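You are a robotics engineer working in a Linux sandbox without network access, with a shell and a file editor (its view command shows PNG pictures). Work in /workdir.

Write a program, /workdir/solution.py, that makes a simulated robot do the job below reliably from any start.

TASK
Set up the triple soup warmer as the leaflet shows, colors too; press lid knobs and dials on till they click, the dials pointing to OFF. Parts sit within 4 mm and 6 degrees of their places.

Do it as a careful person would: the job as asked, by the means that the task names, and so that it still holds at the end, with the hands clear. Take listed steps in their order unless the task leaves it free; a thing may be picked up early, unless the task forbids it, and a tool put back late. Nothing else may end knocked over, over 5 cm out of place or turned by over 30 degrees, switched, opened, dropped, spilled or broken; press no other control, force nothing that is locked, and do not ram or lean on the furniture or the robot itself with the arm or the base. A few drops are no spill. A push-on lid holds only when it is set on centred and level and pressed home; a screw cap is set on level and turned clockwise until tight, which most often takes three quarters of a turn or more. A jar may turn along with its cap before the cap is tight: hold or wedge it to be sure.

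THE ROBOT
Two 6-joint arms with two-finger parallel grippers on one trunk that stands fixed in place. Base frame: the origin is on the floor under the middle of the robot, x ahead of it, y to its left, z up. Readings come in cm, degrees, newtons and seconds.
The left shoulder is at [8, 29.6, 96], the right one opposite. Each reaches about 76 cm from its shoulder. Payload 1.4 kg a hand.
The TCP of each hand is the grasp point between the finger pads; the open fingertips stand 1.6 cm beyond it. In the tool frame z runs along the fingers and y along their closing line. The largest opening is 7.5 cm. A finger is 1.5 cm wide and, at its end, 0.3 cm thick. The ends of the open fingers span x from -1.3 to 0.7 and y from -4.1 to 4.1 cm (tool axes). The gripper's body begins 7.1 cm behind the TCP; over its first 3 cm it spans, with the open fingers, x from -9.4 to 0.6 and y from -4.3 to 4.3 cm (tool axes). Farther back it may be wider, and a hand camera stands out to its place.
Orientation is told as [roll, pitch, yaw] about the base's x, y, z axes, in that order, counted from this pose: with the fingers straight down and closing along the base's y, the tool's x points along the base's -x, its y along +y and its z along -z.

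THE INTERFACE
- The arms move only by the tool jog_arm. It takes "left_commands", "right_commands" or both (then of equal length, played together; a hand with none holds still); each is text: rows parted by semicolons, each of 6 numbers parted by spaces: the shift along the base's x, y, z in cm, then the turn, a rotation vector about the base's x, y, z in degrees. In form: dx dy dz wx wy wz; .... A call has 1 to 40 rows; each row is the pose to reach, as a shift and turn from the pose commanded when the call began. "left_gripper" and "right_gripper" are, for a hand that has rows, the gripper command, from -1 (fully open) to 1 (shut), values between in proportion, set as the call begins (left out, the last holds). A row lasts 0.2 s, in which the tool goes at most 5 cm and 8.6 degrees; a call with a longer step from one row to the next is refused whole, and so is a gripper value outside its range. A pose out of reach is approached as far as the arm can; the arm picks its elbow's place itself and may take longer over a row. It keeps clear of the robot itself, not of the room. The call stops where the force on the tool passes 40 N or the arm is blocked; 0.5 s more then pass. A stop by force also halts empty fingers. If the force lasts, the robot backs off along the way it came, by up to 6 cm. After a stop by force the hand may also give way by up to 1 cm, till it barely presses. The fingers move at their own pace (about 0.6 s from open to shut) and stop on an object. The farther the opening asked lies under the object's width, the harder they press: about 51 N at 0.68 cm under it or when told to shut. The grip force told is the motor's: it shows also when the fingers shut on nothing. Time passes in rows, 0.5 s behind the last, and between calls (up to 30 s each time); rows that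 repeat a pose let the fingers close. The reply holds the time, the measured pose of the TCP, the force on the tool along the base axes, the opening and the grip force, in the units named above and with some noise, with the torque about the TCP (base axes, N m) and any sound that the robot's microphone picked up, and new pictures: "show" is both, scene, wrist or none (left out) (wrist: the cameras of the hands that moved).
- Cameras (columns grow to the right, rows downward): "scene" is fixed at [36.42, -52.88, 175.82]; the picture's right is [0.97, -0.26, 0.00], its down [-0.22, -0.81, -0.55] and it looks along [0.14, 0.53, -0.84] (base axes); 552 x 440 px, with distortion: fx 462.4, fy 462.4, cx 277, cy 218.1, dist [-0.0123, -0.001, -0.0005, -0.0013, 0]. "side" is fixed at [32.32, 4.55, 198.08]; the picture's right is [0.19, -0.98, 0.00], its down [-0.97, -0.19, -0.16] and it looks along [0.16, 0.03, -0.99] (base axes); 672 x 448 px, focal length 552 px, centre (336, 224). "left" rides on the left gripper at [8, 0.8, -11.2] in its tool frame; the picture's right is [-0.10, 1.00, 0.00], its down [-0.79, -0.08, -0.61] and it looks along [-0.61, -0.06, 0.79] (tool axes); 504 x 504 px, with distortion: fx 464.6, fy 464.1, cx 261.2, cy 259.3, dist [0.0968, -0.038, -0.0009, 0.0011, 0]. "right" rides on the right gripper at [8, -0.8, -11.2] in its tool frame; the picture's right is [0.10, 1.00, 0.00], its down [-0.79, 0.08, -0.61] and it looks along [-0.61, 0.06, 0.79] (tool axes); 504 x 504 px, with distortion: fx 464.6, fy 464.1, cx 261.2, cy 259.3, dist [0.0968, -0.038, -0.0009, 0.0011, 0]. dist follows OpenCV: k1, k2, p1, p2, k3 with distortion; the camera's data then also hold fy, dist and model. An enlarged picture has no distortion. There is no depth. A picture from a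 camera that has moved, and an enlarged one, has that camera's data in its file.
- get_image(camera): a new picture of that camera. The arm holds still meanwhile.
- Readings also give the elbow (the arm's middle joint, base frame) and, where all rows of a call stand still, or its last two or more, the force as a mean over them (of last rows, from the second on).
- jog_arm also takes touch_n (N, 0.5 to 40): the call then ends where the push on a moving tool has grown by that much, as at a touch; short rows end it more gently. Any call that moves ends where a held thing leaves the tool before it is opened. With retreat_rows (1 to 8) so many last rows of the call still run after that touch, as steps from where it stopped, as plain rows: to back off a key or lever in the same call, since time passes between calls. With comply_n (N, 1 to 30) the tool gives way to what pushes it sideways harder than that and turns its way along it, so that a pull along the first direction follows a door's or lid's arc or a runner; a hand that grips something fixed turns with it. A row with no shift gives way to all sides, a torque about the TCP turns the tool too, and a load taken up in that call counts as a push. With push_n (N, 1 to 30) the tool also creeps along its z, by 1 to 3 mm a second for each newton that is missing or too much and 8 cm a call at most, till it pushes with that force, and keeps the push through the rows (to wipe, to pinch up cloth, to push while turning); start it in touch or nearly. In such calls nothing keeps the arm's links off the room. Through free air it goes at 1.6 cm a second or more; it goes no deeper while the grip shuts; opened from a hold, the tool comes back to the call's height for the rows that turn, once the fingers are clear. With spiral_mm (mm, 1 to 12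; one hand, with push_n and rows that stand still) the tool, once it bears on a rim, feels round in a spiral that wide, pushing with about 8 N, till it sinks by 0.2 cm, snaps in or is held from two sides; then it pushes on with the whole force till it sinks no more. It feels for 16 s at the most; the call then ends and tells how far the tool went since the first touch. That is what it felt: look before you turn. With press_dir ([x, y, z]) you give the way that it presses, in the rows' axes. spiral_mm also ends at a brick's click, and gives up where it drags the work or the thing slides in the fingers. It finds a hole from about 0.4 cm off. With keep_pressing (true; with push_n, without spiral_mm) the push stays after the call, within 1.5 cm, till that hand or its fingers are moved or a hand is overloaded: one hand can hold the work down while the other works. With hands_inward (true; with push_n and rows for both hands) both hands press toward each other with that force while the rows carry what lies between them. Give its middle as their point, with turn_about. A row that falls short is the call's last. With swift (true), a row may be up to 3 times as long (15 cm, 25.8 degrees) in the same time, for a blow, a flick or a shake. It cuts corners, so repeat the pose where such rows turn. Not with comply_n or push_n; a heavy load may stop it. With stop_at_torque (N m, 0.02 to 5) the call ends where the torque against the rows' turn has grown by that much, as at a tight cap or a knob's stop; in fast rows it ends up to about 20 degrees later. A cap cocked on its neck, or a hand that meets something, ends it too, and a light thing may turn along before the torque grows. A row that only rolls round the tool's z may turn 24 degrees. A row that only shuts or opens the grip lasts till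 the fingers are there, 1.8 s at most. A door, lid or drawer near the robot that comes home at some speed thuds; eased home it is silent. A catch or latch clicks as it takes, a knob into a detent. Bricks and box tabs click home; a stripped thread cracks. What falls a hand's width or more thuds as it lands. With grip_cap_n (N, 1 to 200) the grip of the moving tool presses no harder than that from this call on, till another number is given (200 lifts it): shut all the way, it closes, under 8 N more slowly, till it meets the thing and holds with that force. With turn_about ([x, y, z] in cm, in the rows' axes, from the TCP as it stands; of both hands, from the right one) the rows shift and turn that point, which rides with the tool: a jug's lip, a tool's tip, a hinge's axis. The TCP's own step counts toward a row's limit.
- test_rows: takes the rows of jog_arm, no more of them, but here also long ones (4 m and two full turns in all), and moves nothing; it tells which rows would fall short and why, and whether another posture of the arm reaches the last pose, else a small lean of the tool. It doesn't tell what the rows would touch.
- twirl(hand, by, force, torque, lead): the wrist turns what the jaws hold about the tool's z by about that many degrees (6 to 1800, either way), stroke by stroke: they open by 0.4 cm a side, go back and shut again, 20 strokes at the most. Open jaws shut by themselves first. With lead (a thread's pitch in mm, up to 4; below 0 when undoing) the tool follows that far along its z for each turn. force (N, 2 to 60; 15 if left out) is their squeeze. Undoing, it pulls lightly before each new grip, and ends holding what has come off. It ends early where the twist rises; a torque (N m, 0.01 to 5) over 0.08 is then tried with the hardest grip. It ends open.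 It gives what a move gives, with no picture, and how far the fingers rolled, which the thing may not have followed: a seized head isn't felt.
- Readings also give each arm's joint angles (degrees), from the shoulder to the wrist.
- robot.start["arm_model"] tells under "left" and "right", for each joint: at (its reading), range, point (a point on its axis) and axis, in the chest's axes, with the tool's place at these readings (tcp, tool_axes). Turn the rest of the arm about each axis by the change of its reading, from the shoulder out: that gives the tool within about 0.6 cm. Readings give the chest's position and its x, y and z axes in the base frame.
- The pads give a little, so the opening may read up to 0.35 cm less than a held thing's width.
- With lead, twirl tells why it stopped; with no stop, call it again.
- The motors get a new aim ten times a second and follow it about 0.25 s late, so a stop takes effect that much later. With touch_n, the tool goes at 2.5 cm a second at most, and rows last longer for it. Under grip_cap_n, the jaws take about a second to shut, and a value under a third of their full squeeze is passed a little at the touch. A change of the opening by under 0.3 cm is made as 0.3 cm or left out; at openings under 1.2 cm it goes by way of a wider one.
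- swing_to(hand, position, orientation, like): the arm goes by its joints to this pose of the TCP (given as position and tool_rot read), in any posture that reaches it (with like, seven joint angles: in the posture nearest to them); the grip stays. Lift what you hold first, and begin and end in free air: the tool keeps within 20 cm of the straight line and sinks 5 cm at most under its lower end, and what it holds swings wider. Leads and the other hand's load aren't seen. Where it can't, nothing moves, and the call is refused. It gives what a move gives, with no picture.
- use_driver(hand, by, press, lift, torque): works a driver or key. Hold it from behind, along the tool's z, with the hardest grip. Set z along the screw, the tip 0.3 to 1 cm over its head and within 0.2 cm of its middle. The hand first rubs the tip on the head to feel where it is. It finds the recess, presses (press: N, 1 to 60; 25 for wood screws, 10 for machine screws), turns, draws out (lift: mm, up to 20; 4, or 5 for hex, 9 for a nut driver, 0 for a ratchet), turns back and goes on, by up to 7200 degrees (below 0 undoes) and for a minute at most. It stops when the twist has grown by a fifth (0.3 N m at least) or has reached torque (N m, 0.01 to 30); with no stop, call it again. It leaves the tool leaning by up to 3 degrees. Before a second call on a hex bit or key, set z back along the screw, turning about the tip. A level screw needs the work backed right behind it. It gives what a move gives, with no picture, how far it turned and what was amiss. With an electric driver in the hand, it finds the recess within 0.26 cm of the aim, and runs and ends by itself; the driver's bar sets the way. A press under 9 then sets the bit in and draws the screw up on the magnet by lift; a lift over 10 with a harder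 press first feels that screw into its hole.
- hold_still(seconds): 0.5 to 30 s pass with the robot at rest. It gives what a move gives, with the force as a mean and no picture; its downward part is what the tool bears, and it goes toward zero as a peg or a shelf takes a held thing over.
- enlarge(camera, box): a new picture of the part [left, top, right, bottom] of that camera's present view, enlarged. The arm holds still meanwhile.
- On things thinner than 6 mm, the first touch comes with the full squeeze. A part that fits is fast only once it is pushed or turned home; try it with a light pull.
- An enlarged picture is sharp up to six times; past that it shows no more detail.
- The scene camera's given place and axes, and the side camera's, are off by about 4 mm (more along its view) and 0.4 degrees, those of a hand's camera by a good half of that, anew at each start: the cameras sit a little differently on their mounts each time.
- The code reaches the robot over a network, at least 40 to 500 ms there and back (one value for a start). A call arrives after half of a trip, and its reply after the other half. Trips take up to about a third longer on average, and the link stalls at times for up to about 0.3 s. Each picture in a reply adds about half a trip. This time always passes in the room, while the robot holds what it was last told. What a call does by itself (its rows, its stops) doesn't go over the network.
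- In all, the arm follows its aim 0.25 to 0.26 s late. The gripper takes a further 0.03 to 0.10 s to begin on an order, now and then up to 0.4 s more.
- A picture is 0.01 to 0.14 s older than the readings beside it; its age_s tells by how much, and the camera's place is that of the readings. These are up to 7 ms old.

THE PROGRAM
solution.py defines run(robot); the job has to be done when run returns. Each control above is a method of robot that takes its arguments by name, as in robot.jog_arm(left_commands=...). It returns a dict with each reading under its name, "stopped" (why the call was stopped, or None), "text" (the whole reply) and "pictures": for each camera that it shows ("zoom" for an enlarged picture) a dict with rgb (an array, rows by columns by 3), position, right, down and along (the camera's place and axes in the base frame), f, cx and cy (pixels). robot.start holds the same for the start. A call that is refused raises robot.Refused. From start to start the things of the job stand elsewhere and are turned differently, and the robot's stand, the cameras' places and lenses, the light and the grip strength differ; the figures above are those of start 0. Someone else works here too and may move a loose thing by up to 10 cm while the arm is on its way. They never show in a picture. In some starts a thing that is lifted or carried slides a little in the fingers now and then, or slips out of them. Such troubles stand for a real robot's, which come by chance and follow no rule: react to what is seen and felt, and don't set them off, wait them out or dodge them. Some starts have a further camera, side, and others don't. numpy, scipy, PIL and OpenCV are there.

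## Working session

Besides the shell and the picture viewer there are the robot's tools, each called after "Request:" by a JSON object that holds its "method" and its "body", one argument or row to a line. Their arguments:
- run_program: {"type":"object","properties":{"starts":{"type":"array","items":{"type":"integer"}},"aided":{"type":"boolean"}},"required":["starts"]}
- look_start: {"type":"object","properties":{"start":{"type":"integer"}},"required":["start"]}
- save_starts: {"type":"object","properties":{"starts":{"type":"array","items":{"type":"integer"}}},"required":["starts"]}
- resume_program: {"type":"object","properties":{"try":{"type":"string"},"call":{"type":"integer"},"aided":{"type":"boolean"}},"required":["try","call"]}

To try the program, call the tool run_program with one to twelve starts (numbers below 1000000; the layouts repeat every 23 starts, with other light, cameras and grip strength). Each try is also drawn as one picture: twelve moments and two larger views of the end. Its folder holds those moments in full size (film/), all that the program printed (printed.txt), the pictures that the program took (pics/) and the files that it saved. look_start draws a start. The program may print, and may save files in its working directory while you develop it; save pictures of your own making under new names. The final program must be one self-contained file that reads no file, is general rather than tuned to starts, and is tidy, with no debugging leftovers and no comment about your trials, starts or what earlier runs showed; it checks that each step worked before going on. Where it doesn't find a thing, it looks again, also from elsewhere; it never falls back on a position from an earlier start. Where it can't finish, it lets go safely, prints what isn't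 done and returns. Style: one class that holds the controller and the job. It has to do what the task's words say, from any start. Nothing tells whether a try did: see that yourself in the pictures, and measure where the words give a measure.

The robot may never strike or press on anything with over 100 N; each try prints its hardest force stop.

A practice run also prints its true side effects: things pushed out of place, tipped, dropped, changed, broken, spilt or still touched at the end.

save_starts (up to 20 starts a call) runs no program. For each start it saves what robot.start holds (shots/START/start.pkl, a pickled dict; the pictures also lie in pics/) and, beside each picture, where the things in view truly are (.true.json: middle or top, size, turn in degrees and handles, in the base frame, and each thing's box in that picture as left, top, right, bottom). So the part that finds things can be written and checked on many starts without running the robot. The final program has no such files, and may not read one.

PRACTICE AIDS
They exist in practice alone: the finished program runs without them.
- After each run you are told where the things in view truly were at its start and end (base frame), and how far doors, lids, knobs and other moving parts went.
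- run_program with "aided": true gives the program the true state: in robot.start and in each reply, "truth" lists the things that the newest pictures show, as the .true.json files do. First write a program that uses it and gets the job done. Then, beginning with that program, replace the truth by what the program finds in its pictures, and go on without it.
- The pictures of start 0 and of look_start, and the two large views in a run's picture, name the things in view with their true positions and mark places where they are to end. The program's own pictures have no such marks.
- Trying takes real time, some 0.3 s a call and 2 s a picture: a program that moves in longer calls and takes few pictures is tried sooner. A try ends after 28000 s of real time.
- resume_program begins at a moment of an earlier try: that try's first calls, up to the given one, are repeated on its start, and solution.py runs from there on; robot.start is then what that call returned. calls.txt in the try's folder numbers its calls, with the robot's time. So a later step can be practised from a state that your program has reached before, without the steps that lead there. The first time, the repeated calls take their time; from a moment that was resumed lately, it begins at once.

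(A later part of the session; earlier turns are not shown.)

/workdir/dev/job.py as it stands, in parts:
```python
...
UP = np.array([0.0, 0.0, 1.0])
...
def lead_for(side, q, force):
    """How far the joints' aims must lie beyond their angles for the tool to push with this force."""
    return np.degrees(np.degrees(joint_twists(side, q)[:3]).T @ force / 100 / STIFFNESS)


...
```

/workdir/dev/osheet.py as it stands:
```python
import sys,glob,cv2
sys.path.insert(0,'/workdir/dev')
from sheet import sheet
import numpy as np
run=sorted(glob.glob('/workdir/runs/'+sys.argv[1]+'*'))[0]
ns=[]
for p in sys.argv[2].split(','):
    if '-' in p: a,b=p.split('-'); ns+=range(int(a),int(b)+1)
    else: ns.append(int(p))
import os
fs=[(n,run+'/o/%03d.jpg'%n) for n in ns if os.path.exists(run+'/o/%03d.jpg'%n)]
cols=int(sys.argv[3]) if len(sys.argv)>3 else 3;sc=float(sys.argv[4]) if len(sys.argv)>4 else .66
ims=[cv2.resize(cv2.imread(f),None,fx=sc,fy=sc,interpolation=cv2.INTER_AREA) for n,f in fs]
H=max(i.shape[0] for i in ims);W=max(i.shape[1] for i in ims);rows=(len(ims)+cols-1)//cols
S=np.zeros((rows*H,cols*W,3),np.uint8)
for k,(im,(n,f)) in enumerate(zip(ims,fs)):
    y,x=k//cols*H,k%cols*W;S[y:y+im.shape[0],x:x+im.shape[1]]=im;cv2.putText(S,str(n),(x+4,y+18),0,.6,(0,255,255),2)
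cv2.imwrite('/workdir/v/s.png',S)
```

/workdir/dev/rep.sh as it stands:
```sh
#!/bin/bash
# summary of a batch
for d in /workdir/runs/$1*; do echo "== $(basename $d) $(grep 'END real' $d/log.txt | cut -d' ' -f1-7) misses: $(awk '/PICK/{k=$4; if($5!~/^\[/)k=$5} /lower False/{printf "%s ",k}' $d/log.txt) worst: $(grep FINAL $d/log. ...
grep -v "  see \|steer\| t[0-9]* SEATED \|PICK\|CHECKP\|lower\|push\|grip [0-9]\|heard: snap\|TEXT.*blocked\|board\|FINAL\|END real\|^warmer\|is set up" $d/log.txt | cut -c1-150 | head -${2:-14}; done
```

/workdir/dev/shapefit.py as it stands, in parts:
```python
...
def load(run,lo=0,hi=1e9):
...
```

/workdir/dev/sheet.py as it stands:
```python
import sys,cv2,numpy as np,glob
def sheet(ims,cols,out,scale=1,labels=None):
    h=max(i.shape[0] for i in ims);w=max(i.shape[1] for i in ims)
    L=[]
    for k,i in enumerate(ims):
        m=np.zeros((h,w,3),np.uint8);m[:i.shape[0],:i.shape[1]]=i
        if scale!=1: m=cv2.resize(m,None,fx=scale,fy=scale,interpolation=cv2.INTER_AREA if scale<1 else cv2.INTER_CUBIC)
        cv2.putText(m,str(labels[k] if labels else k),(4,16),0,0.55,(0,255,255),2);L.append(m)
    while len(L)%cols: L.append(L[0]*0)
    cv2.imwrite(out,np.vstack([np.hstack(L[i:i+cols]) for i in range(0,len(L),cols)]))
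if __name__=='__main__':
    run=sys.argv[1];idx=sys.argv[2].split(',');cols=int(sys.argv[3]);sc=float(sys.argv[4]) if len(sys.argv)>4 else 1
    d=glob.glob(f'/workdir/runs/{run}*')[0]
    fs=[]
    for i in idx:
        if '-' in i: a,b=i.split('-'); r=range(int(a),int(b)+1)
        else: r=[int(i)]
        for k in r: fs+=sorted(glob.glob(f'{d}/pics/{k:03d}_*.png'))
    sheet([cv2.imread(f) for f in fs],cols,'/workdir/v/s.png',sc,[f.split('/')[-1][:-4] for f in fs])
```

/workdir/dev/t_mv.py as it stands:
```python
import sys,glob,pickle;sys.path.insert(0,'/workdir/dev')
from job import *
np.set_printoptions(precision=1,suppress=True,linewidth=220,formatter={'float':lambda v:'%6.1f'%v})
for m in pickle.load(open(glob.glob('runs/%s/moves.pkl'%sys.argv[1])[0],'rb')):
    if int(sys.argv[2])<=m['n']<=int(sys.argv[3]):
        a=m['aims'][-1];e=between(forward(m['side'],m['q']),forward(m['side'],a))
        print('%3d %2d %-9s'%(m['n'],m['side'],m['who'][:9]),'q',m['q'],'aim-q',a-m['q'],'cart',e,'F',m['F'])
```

Request:
{"method": "run_program", "body": {
  "starts": [39,41,44,40,23,24,37,38,25,26,27,28]
}}

```text
start 39: the program ran to its end; ended at 996 s after 506 calls; force stops 0; side effects: none; picture: runs/025_start39/film.png
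truly, at the start (base frame, cm): warmer base middle [64.3, 18.3, 77.6], turned -87.0 degrees; small cream crock middle [67.4, 52.5, 78.4], turned -91.0 degrees; small crock lid middle [64.8, -12.9, 76.8], turned -90.0 degrees; lid rest middle [46.1, 34.2, 78.9], turned -91.0 degrees; potato soup marker middle [45.6, -0.8, 76.7], turned -91.0 degrees; small red crock middle [53.3, 66.5, 78.4], turned -91.0 degrees; small crock lid middle [50.3, -26.4, 76.8], turned -90.0 degrees; lid rest middle [46.0, 27.2, 78.9], turned -91.0 degrees; chili soup marker middle [45.8, 13.2, 76.7], turned -91.0 degrees; small green crock middle [67.7, 66.1, 78.4], turned -91.0 degrees; small crock lid middle [64.7, -26.5, 76.8], turned -90.0 degrees; lid rest middle [45.9, 20.2, 78.9], turned -91.0 degrees; pea soup marker middle [45.7, 6.2, 76.7], turned -91.0 degrees; steel spoon cup middle [53.0, 52.9, 78.8], turned -91.0 degrees; black lid knob middle [53.1, -8.6, 76.0], turned -90.0 degrees; white heat dial middle [47.1, -8.6, 75.7], turned -65.0 degrees
truly, at the end (base frame, cm): warmer base middle [64.3, 18.3, 77.6], turned -87.0 degrees; small cream crock middle [64.0, 31.9, 79.2], turned -112.0 degrees; small crock lid middle [64.6, 18.4, 84.1], turned -48.0 degrees; lid rest middle [71.2, 32.1, 83.1], turned -87.0 degrees; potato soup marker middle [54.4, 34.6, 79.5], turned -87.0 degrees; small red crock middle [64.5, 18.5, 79.2], turned -146.0 degrees; small crock lid middle [64.1, 31.9, 84.1], turned -40.0 degrees; lid rest middle [72.4, 5.1, 83.1], turned -87.0 degrees; chili soup marker middle [55.0, 21.1, 79.5], turned -87.0 degrees; small green crock middle [65.1, 4.8, 79.2], turned -131.0 degrees; small crock lid middle [65.1, 4.8, 84.1], turned -95.0 degrees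; lid rest middle [71.8, 18.7, 83.1], turned -87.0 degrees; pea soup marker middle [55.6, 7.6, 79.5], turned -88.0 degrees; steel spoon cup middle [73.9, 12.0, 80.5], turned -127.0 degrees; black lid knob middle [64.1, 31.9, 86.2], turned -48.0 degrees; white heat dial middle [55.4, 14.5, 78.5], turned -88.0 degrees
['The warmer is set up.']

start 41: the program ran to its end; ended at 1048 s after 524 calls; force stops 0; side effects: none; picture: runs/025_start41/film.png
truly, at the start (base frame, cm): warmer base middle [64.3, 18.0, 77.6], turned -90.0 degrees; small cream crock middle [62.8, 53.0, 78.4], turned -90.0 degrees; small crock lid middle [63.7, -13.2, 76.8], turned -90.0 degrees; lid rest middle [46.0, 34.9, 78.9], turned -90.0 degrees; potato soup marker middle [45.9, -0.1, 76.7], turned -90.0 degrees; small red crock middle [48.4, 66.6, 78.4], turned -90.0 degrees; small crock lid middle [49.3, -26.8, 76.8], turned -90.0 degrees; lid rest middle [46.0, 27.9, 78.9], turned -90.0 degrees; chili soup marker middle [45.9, 13.9, 76.7], turned -90.0 degrees; small green crock middle [62.8, 66.6, 78.4], turned -90.0 degrees; small crock lid middle [63.7, -26.8, 76.8], turned -90.0 degrees; lid rest middle [46.0, 20.9, 78.9], turned -90.0 degrees; pea soup marker middle [45.9, 6.9, 76.7], turned -90.0 degrees; steel spoon cup middle [48.4, 53.0, 78.8], turned -90.0 degrees; black lid knob middle [52.0, -9.0, 76.0], turned -90.0 degrees; white heat dial middle [46.0, -9.0, 75.7], turned -65.0 degrees
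truly, at the end (base frame, cm): warmer base middle [64.3, 18.0, 77.6], turned -90.0 degrees; small cream crock middle [64.4, 31.4, 79.2], turned -115.0 degrees; small crock lid middle [64.4, 18.1, 84.1], turned -42.0 degrees; lid rest middle [71.7, 17.9, 83.1], turned -90.0 degrees; potato soup marker middle [55.1, 34.7, 79.5], turned -90.0 degrees; small red crock middle [64.4, 18.1, 79.2], turned -142.0 degrees; small crock lid middle [64.6, 31.5, 84.1], turned -26.0 degrees; lid rest middle [71.7, 31.4, 83.1], turned -89.0 degrees; chili soup marker middle [55.1, 21.2, 79.5], turned -90.0 degrees; small green crock middle [64.4, 4.4, 79.2], turned -126.0 degrees; small crock lid middle [64.4, 4.4, 84.1], turned -81.0 degrees; lid rest middle [71.7, 4.4, 83.1], turned -90.0 degrees; pea soup marker middle [55.1, 7.7, 79.5], turned -90.0 degrees; steel spoon cup middle [73.6, 11.1, 80.5], turned -123.0 degrees; black lid knob middle [64.6, 31.5, 86.2], turned -49.0 degrees; white heat dial middle [55.2, 14.6, 78.5], turned -91.0 degrees
['The warmer is set up.']

start 44: the program ran to its end; ended at 1116 s after 516 calls; force stops 0; side effects: none; picture: runs/025_start44/film.png
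truly, at the start (base frame, cm): warmer base middle [64.2, 16.9, 77.6], turned -90.0 degrees; small cream crock middle [68.7, 53.2, 78.4], turned -77.0 degrees; small crock lid middle [63.7, -13.2, 76.8], turned -90.0 degrees; lid rest middle [44.4, 35.4, 78.9], turned -88.0 degrees; potato soup marker middle [45.7, 0.4, 76.7], turned -88.0 degrees; small red crock middle [51.6, 63.2, 78.4], turned -77.0 degrees; small crock lid middle [49.3, -26.8, 76.8], turned -90.0 degrees; lid rest middle [44.6, 28.4, 78.9], turned -88.0 degrees; chili soup marker middle [45.2, 14.4, 76.7], turned -88.0 degrees; small green crock middle [65.7, 66.5, 78.4], turned -77.0 degrees; small crock lid middle [63.7, -26.8, 76.8], turned -90.0 degrees; lid rest middle [44.9, 21.4, 78.9], turned -88.0 degrees; pea soup marker middle [45.4, 7.4, 76.7], turned -88.0 degrees; steel spoon cup middle [54.7, 50.0, 78.8], turned -77.0 degrees; black lid knob middle [52.0, -9.0, 76.0], turned -90.0 degrees; white heat dial middle [46.0, -9.0, 75.7], turned -65.0 degrees
truly, at the end (base frame, cm): warmer base middle [64.2, 16.9, 77.6], turned -90.0 degrees; small cream crock middle [64.4, 30.2, 79.2], turned -87.0 degrees; small crock lid middle [64.4, 16.7, 84.1], turned -50.0 degrees; lid rest middle [71.6, 30.3, 83.1], turned -90.0 degrees; potato soup marker middle [54.9, 33.6, 79.5], turned -90.0 degrees; small red crock middle [64.5, 16.7, 79.2], turned -126.0 degrees; small crock lid middle [64.3, 30.3, 84.1], turned -41.0 degrees; lid rest middle [71.6, 3.4, 83.1], turned -90.0 degrees; chili soup marker middle [55.0, 20.0, 79.5], turned -90.0 degrees; small green crock middle [64.3, 3.4, 79.2], turned -111.0 degrees; small crock lid middle [64.3, 3.4, 84.1], turned -81.0 degrees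; lid rest middle [71.6, 16.8, 83.1], turned -89.0 degrees; pea soup marker middle [54.9, 6.6, 79.5], turned -90.0 degrees; steel spoon cup middle [73.6, 10.1, 80.5], turned -98.0 degrees; black lid knob middle [64.3, 30.3, 86.2], turned -32.0 degrees; white heat dial middle [55.0, 27.0, 78.5], turned -90.0 degrees
['the red crock slipped out of the fingers', 'The warmer is set up.']

start 40: the program ran to its end; ended at 1086 s after 532 calls; force stops 0; side effects: none; picture: runs/025_start40/film.png
truly, at the start (base frame, cm): warmer base middle [64.3, 18.0, 77.6], turned -90.0 degrees; small cream crock middle [64.2, 54.1, 78.4], turned -89.0 degrees; small crock lid middle [63.7, -13.2, 76.8], turned -90.0 degrees; lid rest middle [44.1, 37.8, 78.9], turned -88.0 degrees; potato soup marker middle [45.4, 2.8, 76.7], turned -88.0 degrees; small red crock middle [49.6, 67.4, 78.4], turned -89.0 degrees; small crock lid middle [49.3, -26.8, 76.8], turned -90.0 degrees; lid rest middle [44.3, 30.8, 78.9], turned -88.0 degrees; chili soup marker middle [44.9, 16.8, 76.7], turned -88.0 degrees; small green crock middle [64.0, 67.7, 78.4], turned -89.0 degrees; small crock lid middle [63.7, -26.8, 76.8], turned -90.0 degrees; lid rest middle [44.6, 23.8, 78.9], turned -88.0 degrees; pea soup marker middle [45.1, 9.8, 76.7], turned -88.0 degrees; steel spoon cup middle [49.8, 53.8, 78.8], turned -89.0 degrees; black lid knob middle [52.0, -9.0, 76.0], turned -90.0 degrees; white heat dial middle [46.0, -9.0, 75.7], turned -65.0 degrees
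truly, at the end (base frame, cm): warmer base middle [64.3, 18.0, 77.6], turned -90.0 degrees; small cream crock middle [64.6, 31.7, 79.2], turned -115.0 degrees; small crock lid middle [64.7, 31.6, 84.1], turned -20.0 degrees; lid rest middle [71.7, 31.5, 83.1], turned -90.0 degrees; potato soup marker middle [55.1, 34.6, 79.5], turned -89.0 degrees; small red crock middle [64.5, 18.1, 79.2], turned -144.0 degrees; small crock lid middle [64.5, 18.1, 84.1], turned -48.0 degrees; lid rest middle [71.7, 4.6, 83.1], turned -90.0 degrees; chili soup marker middle [55.1, 21.2, 79.5], turned -90.0 degrees; small green crock middle [64.7, 4.3, 79.2], turned -132.0 degrees; small crock lid middle [64.7, 4.4, 84.1], turned -82.0 degrees; lid rest middle [71.7, 17.9, 83.1], turned -90.0 degrees; pea soup marker middle [55.1, 7.7, 79.5], turned -91.0 degrees; steel spoon cup middle [73.6, 11.3, 80.5], turned -114.0 degrees; black lid knob middle [64.7, 31.6, 86.2], turned -46.0 degrees; white heat dial middle [55.2, 28.1, 78.5], turned -91.0 degrees
['the left hand fell short of its goal', 'the grip on the lid failed', 'The warmer is set up.']

start 23: the program ran to its end; ended at 975 s after 470 calls; force stops 0; side effects: none; picture: runs/025_start23/film.png
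truly, at the start (base frame, cm): warmer base middle [64.3, 18.0, 77.6], turned -90.0 degrees; small cream crock middle [63.9, 49.6, 78.4], turned -88.0 degrees; small crock lid middle [63.7, -13.2, 76.8], turned -90.0 degrees; lid rest middle [46.1, 35.9, 78.9], turned -88.0 degrees; potato soup marker middle [47.0, 0.9, 76.7], turned -88.0 degrees; small red crock middle [49.1, 62.8, 78.4], turned -88.0 degrees; small crock lid middle [49.3, -26.8, 76.8], turned -90.0 degrees; lid rest middle [46.3, 28.9, 78.9], turned -88.0 degrees; chili soup marker middle [46.6, 14.9, 76.7], turned -88.0 degrees; small green crock middle [63.5, 63.2, 78.4], turned -88.0 degrees; small crock lid middle [63.7, -26.8, 76.8], turned -90.0 degrees; lid rest middle [46.5, 21.9, 78.9], turned -88.0 degrees; pea soup marker middle [46.8, 7.9, 76.7], turned -88.0 degrees; steel spoon cup middle [49.5, 49.3, 78.8], turned -88.0 degrees; black lid knob middle [52.0, -9.0, 76.0], turned -90.0 degrees; white heat dial middle [46.0, -9.0, 75.7], turned -65.0 degrees
truly, at the end (base frame, cm): warmer base middle [64.3, 18.0, 77.6], turned -90.0 degrees; small cream crock middle [64.6, 31.5, 79.2], turned -116.0 degrees; small crock lid middle [64.6, 31.5, 84.1], turned -35.0 degrees; lid rest middle [71.7, 31.4, 83.1], turned -90.0 degrees; potato soup marker middle [55.1, 34.8, 79.5], turned -90.0 degrees; small red crock middle [64.4, 18.0, 79.2], turned -133.0 degrees; small crock lid middle [64.5, 18.0, 84.1], turned -58.0 degrees; lid rest middle [71.8, 4.4, 83.1], turned -90.0 degrees; chili soup marker middle [55.1, 21.1, 79.5], turned -90.0 degrees; small green crock middle [64.5, 4.5, 79.2], turned -127.0 degrees; small crock lid middle [64.6, 4.4, 84.1], turned -74.0 degrees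; lid rest middle [71.7, 18.0, 83.1], turned -90.0 degrees; pea soup marker middle [55.1, 7.8, 79.5], turned -90.0 degrees; steel spoon cup middle [73.8, 11.3, 80.5], turned -117.0 degrees; black lid knob middle [64.6, 31.5, 86.2], turned -42.0 degrees; white heat dial middle [55.2, 14.6, 78.5], turned -91.0 degrees
["the knob isn't where it was", 'no hand can take the knob to its place', 'no hand can take the knob to its place', 'no hand can take the knob to its place', 'no hand can take the knob to its place', 'Not done: the right knob']

start 24: the program ran to its end; ended at 1077 s after 488 calls; force stops 0; side effects: none; picture: runs/025_start24/film.png
truly, at the start (base frame, cm): warmer base middle [64.3, 18.0, 77.6], turned -90.0 degrees; small cream crock middle [64.7, 48.3, 78.4], turned -90.0 degrees; small crock lid middle [63.7, -13.2, 76.8], turned -90.0 degrees; lid rest middle [44.3, 35.9, 78.9], turned -87.0 degrees; potato soup marker middle [46.1, 0.9, 76.7], turned -87.0 degrees; small red crock middle [50.3, 61.9, 78.4], turned -90.0 degrees; small crock lid middle [49.3, -26.8, 76.8], turned -90.0 degrees; lid rest middle [44.7, 28.9, 78.9], turned -87.0 degrees; chili soup marker middle [45.4, 14.9, 76.7], turned -87.0 degrees; small green crock middle [64.7, 61.9, 78.4], turned -90.0 degrees; small crock lid middle [63.7, -26.8, 76.8], turned -90.0 degrees; lid rest middle [45.0, 21.9, 78.9], turned -87.0 degrees; pea soup marker middle [45.7, 7.9, 76.7], turned -87.0 degrees; steel spoon cup middle [50.3, 48.3, 78.8], turned -90.0 degrees; black lid knob middle [52.0, -9.0, 76.0], turned -90.0 degrees; white heat dial middle [46.0, -9.0, 75.7], turned -65.0 degrees
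truly, at the end (base frame, cm): warmer base middle [64.3, 18.0, 77.6], turned -90.0 degrees; small cream crock middle [64.5, 31.4, 79.2], turned -116.0 degrees; small crock lid middle [64.6, 31.3, 84.1], turned -42.0 degrees; lid rest middle [71.7, 31.4, 83.1], turned -90.0 degrees; potato soup marker middle [55.1, 34.7, 79.5], turned -90.0 degrees; small red crock middle [64.4, 17.9, 79.2], turned -130.0 degrees; small crock lid middle [64.5, 17.9, 84.1], turned -58.0 degrees; lid rest middle [71.8, 4.5, 83.1], turned -90.0 degrees; chili soup marker middle [55.1, 21.2, 79.5], turned -90.0 degrees; small green crock middle [64.6, 4.3, 79.2], turned -126.0 degrees; small crock lid middle [64.6, 4.3, 84.1], turned -77.0 degrees; lid rest middle [71.7, 18.0, 83.1], turned -90.0 degrees; pea soup marker middle [55.1, 7.7, 79.5], turned -90.0 degrees; steel spoon cup middle [73.6, 11.3, 80.5], turned -123.0 degrees; black lid knob middle [64.6, 31.3, 86.2], turned -49.0 degrees; white heat dial middle [55.2, 28.1, 78.5], turned -91.0 degrees
["the lid isn't where it was", 'The warmer is set up.']

start 37: the program ran to its end; ended at 957 s after 474 calls; force stops 0; side effects: none; picture: runs/025_start37/film.png
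truly, at the start (base frame, cm): warmer base middle [64.3, 18.0, 77.6], turned -90.0 degrees; small cream crock middle [65.4, 50.6, 78.4], turned -91.0 degrees; small crock lid middle [63.7, -13.2, 76.8], turned -90.0 degrees; lid rest middle [44.7, 34.2, 78.9], turned -88.0 degrees; potato soup marker middle [45.9, -0.8, 76.7], turned -88.0 degrees; small red crock middle [51.3, 64.5, 78.4], turned -91.0 degrees; small crock lid middle [49.3, -26.8, 76.8], turned -90.0 degrees; lid rest middle [45.0, 27.2, 78.9], turned -88.0 degrees; chili soup marker middle [45.5, 13.2, 76.7], turned -88.0 degrees; small green crock middle [65.7, 64.2, 78.4], turned -91.0 degrees; small crock lid middle [63.7, -26.8, 76.8], turned -90.0 degrees; lid rest middle [45.2, 20.2, 78.9], turned -88.0 degrees; pea soup marker middle [45.7, 6.2, 76.7], turned -88.0 degrees; steel spoon cup middle [51.0, 50.9, 78.8], turned -91.0 degrees; black lid knob middle [52.0, -9.0, 76.0], turned -90.0 degrees; white heat dial middle [46.0, -9.0, 75.7], turned -65.0 degrees
truly, at the end (base frame, cm): warmer base middle [64.3, 18.0, 77.6], turned -90.0 degrees; small cream crock middle [64.5, 31.7, 79.2], turned -115.0 degrees; small crock lid middle [64.5, 31.6, 84.1], turned -28.0 degrees; lid rest middle [71.8, 17.9, 83.1], turned -89.0 degrees; potato soup marker middle [55.1, 34.7, 79.5], turned -90.0 degrees; small red crock middle [64.6, 18.2, 79.2], turned -139.0 degrees; small crock lid middle [64.5, 18.1, 84.1], turned -58.0 degrees; lid rest middle [71.7, 31.4, 83.1], turned -90.0 degrees; chili soup marker middle [55.1, 21.2, 79.5], turned -90.0 degrees; small green crock middle [64.4, 4.4, 79.2], turned -138.0 degrees; small crock lid middle [64.5, 4.4, 84.1], turned -89.0 degrees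; lid rest middle [71.8, 4.5, 83.1], turned -90.0 degrees; pea soup marker middle [55.1, 7.7, 79.5], turned -90.0 degrees; steel spoon cup middle [73.6, 11.2, 80.5], turned -132.0 degrees; black lid knob middle [64.5, 31.6, 86.2], turned -45.0 degrees; white heat dial middle [55.2, 14.6, 78.5], turned -91.0 degrees
['The warmer is set up.']

start 38: the program ran to its end; ended at 967 s after 478 calls; force stops 0; side effects: none; picture: runs/025_start38/film.png
truly, at the start (base frame, cm): warmer base middle [64.3, 18.0, 77.6], turned -90.0 degrees; small cream crock middle [63.7, 50.0, 78.4], turned -89.0 degrees; small crock lid middle [63.7, -13.2, 76.8], turned -90.0 degrees; lid rest middle [46.4, 36.5, 78.9], turned -91.0 degrees; potato soup marker middle [45.8, 1.5, 76.7], turned -91.0 degrees; small red crock middle [49.2, 63.4, 78.4], turned -89.0 degrees; small crock lid middle [49.3, -26.8, 76.8], turned -90.0 degrees; lid rest middle [46.3, 29.5, 78.9], turned -91.0 degrees; chili soup marker middle [46.0, 15.5, 76.7], turned -91.0 degrees; small green crock middle [63.6, 63.6, 78.4], turned -89.0 degrees; small crock lid middle [63.7, -26.8, 76.8], turned -90.0 degrees; lid rest middle [46.2, 22.5, 78.9], turned -91.0 degrees; pea soup marker middle [45.9, 8.5, 76.7], turned -91.0 degrees; steel spoon cup middle [49.3, 49.8, 78.8], turned -89.0 degrees; black lid knob middle [52.0, -9.0, 76.0], turned -90.0 degrees; white heat dial middle [46.0, -9.0, 75.7], turned -65.0 degrees
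truly, at the end (base frame, cm): warmer base middle [64.3, 18.0, 77.6], turned -90.0 degrees; small cream crock middle [64.4, 31.6, 79.2], turned -116.0 degrees; small crock lid middle [64.6, 18.1, 84.1], turned -42.0 degrees; lid rest middle [71.7, 31.5, 83.1], turned -90.0 degrees; potato soup marker middle [55.0, 34.7, 79.5], turned -90.0 degrees; small red crock middle [64.4, 18.1, 79.2], turned -131.0 degrees; small crock lid middle [64.6, 31.6, 84.1], turned -49.0 degrees; lid rest middle [71.8, 4.5, 83.1], turned -90.0 degrees; chili soup marker middle [55.0, 21.2, 79.5], turned -90.0 degrees; small green crock middle [64.6, 4.5, 79.2], turned -134.0 degrees; small crock lid middle [64.5, 4.6, 84.1], turned -90.0 degrees; lid rest middle [71.8, 18.1, 83.1], turned -90.0 degrees; pea soup marker middle [55.1, 7.7, 79.5], turned -90.0 degrees; steel spoon cup middle [73.6, 11.2, 80.5], turned -122.0 degrees; black lid knob middle [64.6, 31.6, 86.2], turned -49.0 degrees; white heat dial middle [55.2, 14.6, 78.5], turned -91.0 degrees
['The warmer is set up.']

start 25: the program ran to its end; ended at 972 s after 497 calls; force stops 0; side effects: none; picture: runs/025_start25/film.png
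truly, at the start (base frame, cm): warmer base middle [64.4, 18.4, 77.6], turned -89.0 degrees; small cream crock middle [65.5, 49.3, 78.4], turned -88.0 degrees; small crock lid middle [64.7, -12.9, 76.8], turned -90.0 degrees; lid rest middle [46.5, 36.4, 78.9], turned -91.0 degrees; potato soup marker middle [45.9, 1.4, 76.7], turned -91.0 degrees; small red crock middle [50.7, 62.5, 78.4], turned -88.0 degrees; small crock lid middle [50.3, -26.5, 76.8], turned -90.0 degrees; lid rest middle [46.4, 29.4, 78.9], turned -91.0 degrees; chili soup marker middle [46.2, 15.4, 76.7], turned -91.0 degrees; small green crock middle [65.1, 62.9, 78.4], turned -88.0 degrees; small crock lid middle [64.7, -26.5, 76.8], turned -90.0 degrees; lid rest middle [46.3, 22.4, 78.9], turned -91.0 degrees; pea soup marker middle [46.1, 8.4, 76.7], turned -91.0 degrees; steel spoon cup middle [51.1, 48.9, 78.8], turned -88.0 degrees; black lid knob middle [53.0, -8.7, 76.0], turned -90.0 degrees; white heat dial middle [47.0, -8.7, 75.7], turned -65.0 degrees
truly, at the end (base frame, cm): warmer base middle [64.4, 18.4, 77.6], turned -89.0 degrees; small cream crock middle [64.3, 31.9, 79.2], turned -111.0 degrees; small crock lid middle [64.6, 18.4, 84.1], turned -49.0 degrees; lid rest middle [71.6, 32.0, 83.1], turned -89.0 degrees; potato soup marker middle [54.9, 35.0, 79.5], turned -89.0 degrees; small red crock middle [64.5, 18.4, 79.2], turned -131.0 degrees; small crock lid middle [64.4, 31.9, 84.1], turned -26.0 degrees; lid rest middle [72.1, 5.0, 83.1], turned -89.0 degrees; chili soup marker middle [55.1, 21.4, 79.5], turned -89.0 degrees; small green crock middle [64.9, 4.9, 79.2], turned -133.0 degrees; small crock lid middle [64.8, 4.8, 84.1], turned -88.0 degrees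; lid rest middle [71.8, 18.6, 83.1], turned -88.0 degrees; pea soup marker middle [55.4, 8.0, 79.5], turned -89.0 degrees; steel spoon cup middle [73.8, 11.8, 80.5], turned -119.0 degrees; black lid knob middle [64.4, 31.9, 86.2], turned -49.0 degrees; white heat dial middle [55.4, 14.8, 78.5], turned -90.0 degrees
['The warmer is set up.']

start 26: the program ran to its end; ended at 1120 s after 481 calls; force stops 0; side effects: none; picture: runs/025_start26/film.png
truly, at the start (base frame, cm): warmer base middle [64.5, 19.4, 77.6], turned -90.0 degrees; small cream crock middle [63.7, 50.6, 78.4], turned -100.0 degrees; small crock lid middle [63.7, -13.2, 76.8], turned -90.0 degrees; lid rest middle [47.1, 35.2, 78.9], turned -94.0 degrees; potato soup marker middle [44.8, 0.3, 76.7], turned -94.0 degrees; small red crock middle [52.0, 66.5, 78.4], turned -100.0 degrees; small crock lid middle [49.3, -26.8, 76.8], turned -90.0 degrees; lid rest middle [46.7, 28.2, 78.9], turned -94.0 degrees; chili soup marker middle [45.7, 14.3, 76.7], turned -94.0 degrees; small green crock middle [66.1, 64.0, 78.4], turned -100.0 degrees; small crock lid middle [63.7, -26.8, 76.8], turned -90.0 degrees; lid rest middle [46.2, 21.3, 78.9], turned -94.0 degrees; pea soup marker middle [45.3, 7.3, 76.7], turned -94.0 degrees; steel spoon cup middle [49.6, 53.1, 78.8], turned -100.0 degrees; black lid knob middle [52.0, -9.0, 76.0], turned -90.0 degrees; white heat dial middle [46.0, -9.0, 75.7], turned -65.0 degrees
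truly, at the end (base frame, cm): warmer base middle [64.5, 19.4, 77.6], turned -90.0 degrees; small cream crock middle [64.8, 33.0, 79.2], turned -124.0 degrees; small crock lid middle [64.9, 33.0, 84.1], turned -34.0 degrees; lid rest middle [72.0, 33.0, 83.1], turned -90.0 degrees; potato soup marker middle [55.3, 36.1, 79.5], turned -90.0 degrees; small red crock middle [64.8, 19.6, 79.2], turned -145.0 degrees; small crock lid middle [64.7, 19.5, 84.1], turned -59.0 degrees; lid rest middle [72.0, 6.0, 83.1], turned -90.0 degrees; chili soup marker middle [55.4, 22.7, 79.5], turned -89.0 degrees; small green crock middle [64.8, 5.8, 79.2], turned -143.0 degrees; small crock lid middle [64.9, 5.8, 84.1], turned -91.0 degrees; lid rest middle [72.0, 19.4, 83.1], turned -90.0 degrees; pea soup marker middle [55.3, 9.2, 79.5], turned -90.0 degrees; steel spoon cup middle [73.9, 12.7, 80.5], turned -131.0 degrees; black lid knob middle [64.9, 33.0, 86.2], turned -50.0 degrees; white heat dial middle [55.5, 16.0, 78.5], turned -91.0 degrees
['The warmer is set up.']

start 27: the program ran to its end; ended at 946 s after 479 calls; force stops 0; side effects: none; picture: runs/025_start27/film.png
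truly, at the start (base frame, cm): warmer base middle [64.8, 17.8, 77.6], turned -88.0 degrees; small cream crock middle [69.9, 52.6, 78.4], turned -77.0 degrees; small crock lid middle [63.7, -13.2, 76.8], turned -90.0 degrees; lid rest middle [44.9, 33.9, 78.9], turned -90.0 degrees; potato soup marker middle [44.9, -1.1, 76.7], turned -90.0 degrees; small red crock middle [52.8, 62.7, 78.4], turned -77.0 degrees; small crock lid middle [49.3, -26.8, 76.8], turned -90.0 degrees; lid rest middle [44.9, 26.9, 78.9], turned -90.0 degrees; chili soup marker middle [44.9, 12.9, 76.7], turned -90.0 degrees; small green crock middle [66.9, 65.9, 78.4], turned -77.0 degrees; small crock lid middle [63.7, -26.8, 76.8], turned -90.0 degrees; lid rest middle [44.9, 19.9, 78.9], turned -90.0 degrees; pea soup marker middle [44.9, 5.9, 76.7], turned -90.0 degrees; steel spoon cup middle [55.9, 49.4, 78.8], turned -77.0 degrees; black lid knob middle [52.0, -9.0, 76.0], turned -90.0 degrees; white heat dial middle [46.0, -9.0, 75.7], turned -65.0 degrees
truly, at the end (base frame, cm): warmer base middle [64.8, 17.8, 77.6], turned -88.0 degrees; small cream crock middle [64.5, 31.3, 79.2], turned -99.0 degrees; small crock lid middle [64.6, 31.2, 84.1], turned -31.0 degrees; lid rest middle [71.7, 31.5, 83.1], turned -87.0 degrees; potato soup marker middle [54.9, 34.1, 79.5], turned -88.0 degrees; small red crock middle [65.1, 17.9, 79.2], turned -121.0 degrees; small crock lid middle [65.2, 17.7, 84.1], turned -56.0 degrees; lid rest middle [72.7, 4.6, 83.1], turned -88.0 degrees; chili soup marker middle [55.4, 20.7, 79.5], turned -88.0 degrees; small green crock middle [65.5, 4.3, 79.2], turned -122.0 degrees; small crock lid middle [65.6, 4.3, 84.1], turned -90.0 degrees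; lid rest middle [72.3, 18.0, 83.1], turned -88.0 degrees; pea soup marker middle [55.9, 7.1, 79.5], turned -88.0 degrees; steel spoon cup middle [74.4, 11.4, 80.5], turned -106.0 degrees; black lid knob middle [64.6, 31.2, 86.2], turned -47.0 degrees; white heat dial middle [55.3, 27.5, 78.5], turned -88.0 degrees
['The warmer is set up.']

start 28: the program ran to its end; ended at 946 s after 501 calls; force stops 0; side effects: none; picture: runs/025_start28/film.png
truly, at the start (base frame, cm): warmer base middle [64.3, 18.0, 77.6], turned -90.0 degrees; small cream crock middle [64.1, 53.1, 78.4], turned -82.0 degrees; small crock lid middle [63.5, -13.1, 76.8], turned -92.0 degrees; lid rest middle [44.9, 34.8, 78.9], turned -90.0 degrees; potato soup marker middle [44.7, -0.1, 76.7], turned -90.0 degrees; small red crock middle [47.9, 64.5, 78.4], turned -82.0 degrees; small crock lid middle [48.6, -26.1, 76.8], turned -92.0 degrees; lid rest middle [44.9, 27.8, 78.9], turned -90.0 degrees; chili soup marker middle [44.8, 13.9, 76.7], turned -90.0 degrees; small green crock middle [62.2, 66.6, 78.4], turned -82.0 degrees; small crock lid middle [63.0, -26.7, 76.8], turned -92.0 degrees; lid rest middle [44.8, 20.8, 78.9], turned -90.0 degrees; pea soup marker middle [44.7, 6.9, 76.7], turned -90.0 degrees; steel spoon cup middle [49.9, 51.1, 78.8], turned -82.0 degrees; black lid knob middle [52.0, -8.4, 76.0], turned -92.0 degrees; white heat dial middle [46.0, -8.2, 75.7], turned -67.0 degrees
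truly, at the end (base frame, cm): warmer base middle [64.3, 18.0, 77.6], turned -90.0 degrees; small cream crock middle [64.4, 31.4, 79.2], turned -95.0 degrees; small crock lid middle [64.5, 17.8, 84.1], turned -54.0 degrees; lid rest middle [71.8, 31.5, 83.1], turned -90.0 degrees; potato soup marker middle [55.1, 34.7, 79.5], turned -90.0 degrees; small red crock middle [64.5, 17.8, 79.2], turned -136.0 degrees; small crock lid middle [64.5, 31.5, 84.1], turned -50.0 degrees; lid rest middle [71.8, 4.4, 83.1], turned -90.0 degrees; chili soup marker middle [55.1, 21.2, 79.5], turned -90.0 degrees; small green crock middle [64.4, 4.5, 79.2], turned -133.0 degrees; small crock lid middle [64.6, 4.5, 84.1], turned -74.0 degrees; lid rest middle [71.8, 18.0, 83.1], turned -90.0 degrees; pea soup marker middle [55.1, 7.7, 79.5], turned -90.0 degrees; steel spoon cup middle [73.6, 11.3, 80.5], turned -113.0 degrees; black lid knob middle [64.5, 31.5, 86.2], turned -48.0 degrees; white heat dial middle [55.2, 28.1, 78.5], turned -92.0 degrees
['The warmer is set up.']
```

```bash
cd /workdir; cp dev/job.py dev/job_025.py; dev/rep.sh 025 12; grep -c "blocked" runs/025*/log.txt | tr '\n' ' '
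```

```text
== 025_start23 470 t928 END real 1825 cpu 263 misses: cup  worst: crock red 0.21
the knob isn't where it was
442 t920 MISHAP in carry_out
446 t928 LOCATE knob True [ 51.53 -18.99  75.  ] 2 [58.53 -14.28 75.89 | -3.4 80.1 5.9]
no hand can take the knob to its place
446 t928 MISHAP in advance
no hand can take the knob to its place
446 t928 MISHAP in advance
no hand can take the knob to its place
446 t928 MISHAP in advance
no hand can take the knob to its place
446 t928 MISHAP in advance
Not done: the right knob
== 025_start24 488 t1059 END real 1996 cpu 244 misses:  worst: crock red 0.22
the lid isn't where it was
387 t846 MISHAP in carry_out
== 025_start25 497 t959 END real 1858 cpu 252 misses:  worst: lid green 0.18
== 025_start26 481 t1103 END real 2097 cpu 244 misses:  worst: knob green 0.16
== 025_start27 479 t934 END real 1788 cpu 243 misses:  worst: knob red 0.15
== 025_start28 501 t935 END real 1850 cpu 217 misses: marker rest rest  worst: crock red 0.25
== 025_start37 474 t943 END real 1817 cpu 224 misses:  worst: crock cream 0.25
== 025_start38 478 t954 END real 1851 cpu 235 misses:  worst: crock red 0.17
== 025_start39 506 t984 END real 1882 cpu 253 misses:  worst: lid green 0.19
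stopped in row 5 (left hand): the arm was blocked; the commanded pose is now the measured one
306 t598 MISHAP in carry_out
stopped in row 6 (left hand): the arm was blocked; the commanded pose is now the measured one
308 t601 MISHAP in <lambda>
== 025_start40 532 t1072 END real 2068 cpu 229 misses: rest  worst: crock green 0.27
the left hand fell short of its goal
219 t444 MISHAP in carry_out
stopped in row 5 (left hand): the arm was blocked; the commanded pose is now the measured one
326 t656 MISHAP in carry_out
the grip on the lid failed
408 t829 MISHAP in carry_out
== 025_start41 524 t1033 END real 2028 cpu 239 misses:  worst: lid red 0.21
378 t760 NOT SEATED lid [-0.23 -0.35 0.11 | 1.3 -0.5 89.7]
== 025_start44 516 t1100 END real 2102 cpu 256 misses: knob  worst: lid green 0.20
    TEXT 259 stopped in row 7 (left hand): the held thing left the tool; the commanded pose is now the measured one
the red crock slipped out of the fingers
260 t553 MISHAP in carry_out
265 t560 LOCATE red crock True [51.7  63.74 75.  ] 3 [52.83 58.89 74.78 | -0.1 -0.0 -3.8]
stopped in row 5 (left hand): the arm was blocked; the commanded pose is now the measured one
291 t628 MISHAP in carry_out
stopped in row 6 (left hand): the arm was blocked; the commanded pose is now the measured one
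293 t632 MISHAP in <lambda>
runs/025_start23/log.txt:0 runs/025_start24/log.txt:0 runs/025_start25/log.txt:0 runs/025_start26/log.txt:0 runs/025_start27/log.txt:0 runs/025_start28/log.txt:0 runs/025_start37/log.txt:0 runs/025_start38/log.txt:0 runs/025_start39/log.txt:4 runs/025_start40/log.txt:2 runs/025_start41/log.txt:0 runs/025_start44/log.txt:4 
```

```bash
cd /workdir && sed -n '/^43[6-9] /,/^447 /p' runs/025_start23/log.txt | cut -c1-200 | head -30; python3 dev/osheet.py 025_start23 441-446 3 0.62; python3 dev/t_mv.py 025_start39 303 312;  python3 dev/t_mv.py 025_start40 214 221; sed -n '/^21[2-9] /p' runs/025_start40/log.txt | cut -c1-200
```

```text
436 t905   steer 1 [ 0.22 -0.03  0.    0.    0.    0.  ] -> [0.07 0.03 0.07 0.04 0.2  0.03]
437 t906   grip 4.4 -> 4.41
439 t908   see left re68 re47 cu71 li85 wa88 cr80 li83 kn73 | knob [-0.05 0.01 2.88 | -1.0 -1.1 -0.3] sd[0.08 0.07 0.05]
439 t908 SEATED knob [-0.05 0.01 0.05 | -1.0 -1.1 -0.3]
439 t908 CHECKPOINT knob real 1719 cpu 219 14:19:57
439 t908 PICK knob [51.53 -19.00 74.80 | -0.3 -0.4 -0.7] right cost 2.4 tilt 54 az 15->33 drop 0.1 to [63.55  3.69 87.13] final
442 t920   see right li65 wa84 cr53 re67 kn8! | knob [-4.47 1.38 0.79 | -0.3 -0.4 -0.4] sd[0.09 0.09 0.01]
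the knob isn't where it was
442 t920 MISHAP in carry_out
443 t923 CHECKPOINT knob real 1735 cpu 221 14:20:17
445 t928   see scene ra50 di82 wa97 
446 t928   see side wa91 li93 ra76 cr79 di87 ma88 
446 t928 LOCATE knob True [ 51.53 -18.99  75.  ] 2 [58.53 -14.28 75.89 | -3.4 80.1 5.9]
446 t928 CHECKPOINT knob real 1745 cpu 227 14:20:33
no hand can take the knob to its place
446 t928 MISHAP in advance
446 t928 CHECKPOINT knob real 1745 cpu 230 14:20:36
no hand can take the knob to its place
446 t928 MISHAP in advance
446 t928 CHECKPOINT knob real 1745 cpu 234 14:20:48
no hand can take the knob to its place
446 t928 MISHAP in advance
446 t928 CHECKPOINT knob real 1745 cpu 238 14:20:58
no hand can take the knob to its place
446 t928 MISHAP in advance
447 t928   see scene wa85 li79 re56 cr90 kn92 ma86 di84 ma88 re69 cr75 li79 kn91 | knob [9.34 3.73 7.26 | -0.0 0.2 49.3] sd[0.06 0.09 0.04]
304  1 set_grip  q [ -27.9   65.6   58.3   -9.9   86.2   -3.9] aim-q [  -0.1    1.1    0.6   -0.7   -0.7    0.6] cart [  -0.2   -0.2   -1.5   -1.2    0.5   -0.3] F [   0.7    0.7    2.0]
306  1 rise      q [ -27.8   64.8   57.9   -7.2   86.1   -3.5] aim-q [  -0.2   -3.3   -1.7   -2.6   -0.2   -0.0] cart [   1.4    0.9    6.1    3.5   -6.6   -0.0] F [  -2.8   -1.7   -3.6]
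308  1 rise      q [ -27.6   63.4   56.7   -0.4   86.2   -2.8] aim-q [  -0.2   -3.4   -1.8   -4.9   -0.3   -0.7] cart [   1.9    1.3    7.2    5.2   -8.8   -0.3] F [   4.1    2.1   -2.4]
309  1 travel    q [ -27.8   63.6   57.6   -6.4   85.8   -3.2] aim-q [  -0.1   -0.4   -0.5   -3.8   -0.2   -1.0] cart [   0.9    0.7    2.2    3.0   -3.8   -0.5] F [   0.0    0.4   -2.1]
215  1 steer     q [  -9.7   13.7  154.7  -46.2   68.8  -13.8] aim-q [  -0.1    0.2    0.1   -0.2    0.4   -0.2] cart [  -0.0    0.2   -0.1    0.4    0.1    0.4] F [  -1.2   -0.2    0.8]
216  1 set_grip  q [  -9.6   13.7  154.7  -46.3   69.1  -13.7] aim-q [  -0.3    0.2    0.1   -0.1    0.2   -0.3] cart [  -0.1    0.3   -0.1    0.3    0.1    0.3] F [  -0.9   -0.1   -0.2]
217  1 rise      q [  -9.9    2.2  152.1  -32.4   68.8  -13.9] aim-q [  -0.1   -1.0   -0.5    0.3    0.3   -0.1] cart [   0.4    0.2    0.8    0.5   -1.2    0.3] F [  -1.0    0.0   -0.5]
219  1 travel    q [  22.2   63.3   44.0   14.3   93.1    3.3] aim-q [   0.2   -1.2   -0.0   -0.7    0.5    0.3] cart [   0.2   -0.2    1.6   -0.7   -1.7    0.3] F [   2.1   -0.1   -0.6]
220  1 rise      q [  21.9   63.3   37.7   20.7   92.9    3.3] aim-q [  -0.0    0.7   -0.8    0.5    0.2    0.2] cart [   0.0    0.1   -0.4    0.1    0.4    0.3] F [  -4.5    2.1   -0.6]
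221  1 travel    q [  -9.0    2.0  150.9  -29.9   69.4  -13.7] aim-q [  -0.2    0.4    0.4   -0.7   -0.0   -0.0] cart [  -0.1    0.1   -0.3   -0.0    0.1    0.2] F [   0.5   -0.1    1.4]
212 t424   see left wa69 re79 re55 ma88 ma57 di68 re56 | rest [-0.03 10.53 0.82 | -0.0 -0.1 0.2] sd[0.02 0.02 0.01]
212 t424   steer 0 [ 0.02  0.12 -0.01 -0.11 -0.22 -0.37] -> [ 0.02  0.12 -0.01 -0.11 -0.22 -0.37]
214 t428   see left wa65 ra42 re28! re37! ma34! ma90 re55 | rest [-0.03 10.54 0.82 | -0.0 -0.1 0.2] sd[0.02 0.02 0.01]
215 t431   steer 1 [ 0.05  0.13  0.07 -0.22 -0.56 -0.14] -> [ 0.13  0.04  0.18 -0.31 -0.73 -0.3 ]
216 t432   grip 0 -> 4.34
218 t435   see left wa69 re50 re61 ma92 ma58 di78 re57 | rest [5.11 0.01 4.51 | -19.6 -122.1 10.2] sd[0.1  0.05 0.05] inhand [5.11 0.01 4.51 | -19.6 -122.1 10.2]
219 t444 MISHAP in carry_out
```

View /workdir/v/s.png

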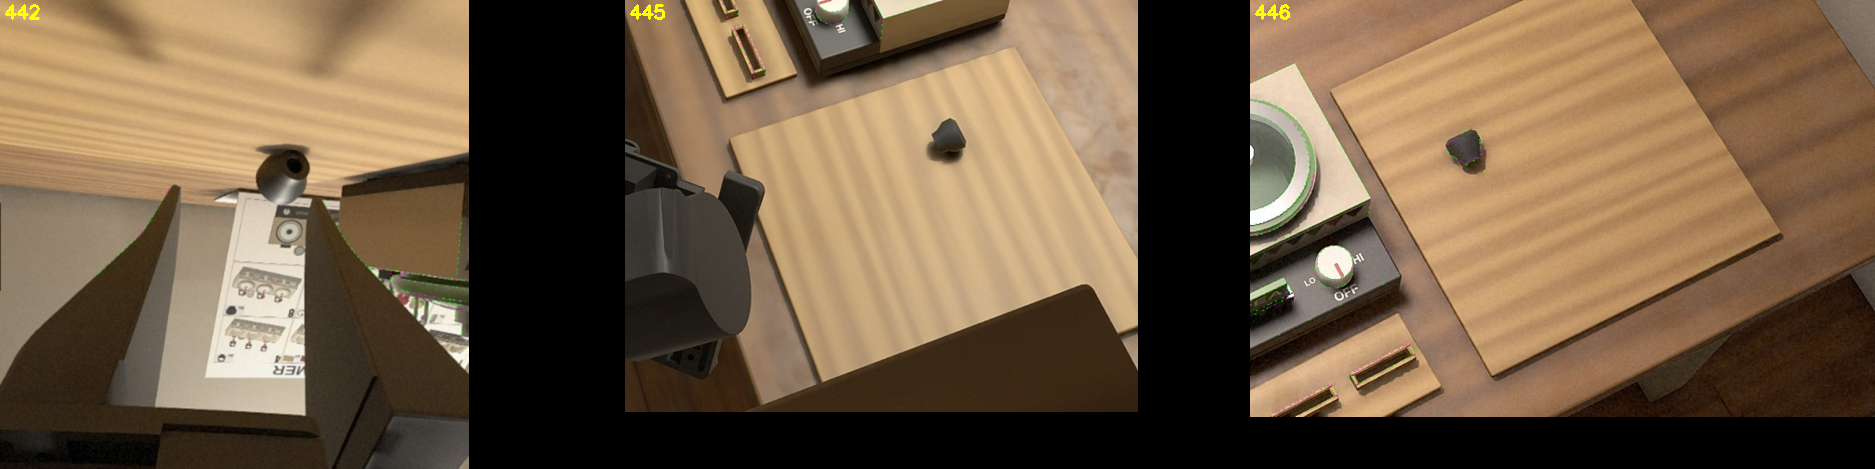

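```bash
cd /workdir && cat > dev/t_load.py <<'E'
import sys,glob,pickle,re;sys.path.insert(0,'/workdir/dev')
from job import *
np.set_printoptions(precision=2,suppress=True,linewidth=220)
for kind in (None,'crock','lid','cup','rest'):
    X=[[] for _ in range(6)];Y=[[] for _ in range(6)]
    for d in sorted(glob.glob('runs/%s*'%sys.argv[1])):
        txt=open(d+'/log.txt').read();blk={int(a) for a in re.findall(r'TEXT (\d+) stopped',txt)}
        for m in pickle.load(open(d+'/moves.pkl','rb')):
            if m['load']!=kind or m['who'] not in('travel','rise','move_straight') or m['n'] in blk or m['n']-1 in blk or len(m['aims'])<4: continue
            if m['who']=='move_straight' and kind: continue
            A=m['aims'];w=lead_for(m['side'],m['q'],UP);dq=m['q']-m['q0'] if m['who']!='travel' else A[-1]-A[-5]
            if len(A)>6 and np.abs(A[-1]-A[-2]).max()>1e-6: continue
            for j in range(6):
                if abs(dq[j])>0.5: X[j].append([w[j],np.sign(dq[j]),1,np.sign(dq[j])*abs(w[j])]);Y[j].append((A[-1]-m['q'])[j])
    print(kind)
    for j in range(6):
        x,y=np.array(X[j]),np.array(Y[j])
        if len(y)<8: continue
        use=[0,1] if j in(1,2,3) and kind else [1,2]
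        c=np.linalg.lstsq(x[:,use],y,rcond=None)[0];print('  j',j,len(y),'coef',use,c,'res %.2f'%(y-x[:,use]@c).std(),'mean w %.2f'%x[:,0].mean(),'n+',(x[:,1]>0).sum())
E
python3 dev/t_load.py 025
```

```text
Traceback (most recent call last):
  File "/workdir/dev/t_load.py", line 11, in <module>
    A=m['aims'];w=lead_for(m['side'],m['q'],UP);dq=m['q']-m['q0'] if m['who']!='travel' else A[-1]-A[-5]
                                                                                                   ~^^^^
IndexError: index -5 is out of bounds for axis 0 with size 4
```

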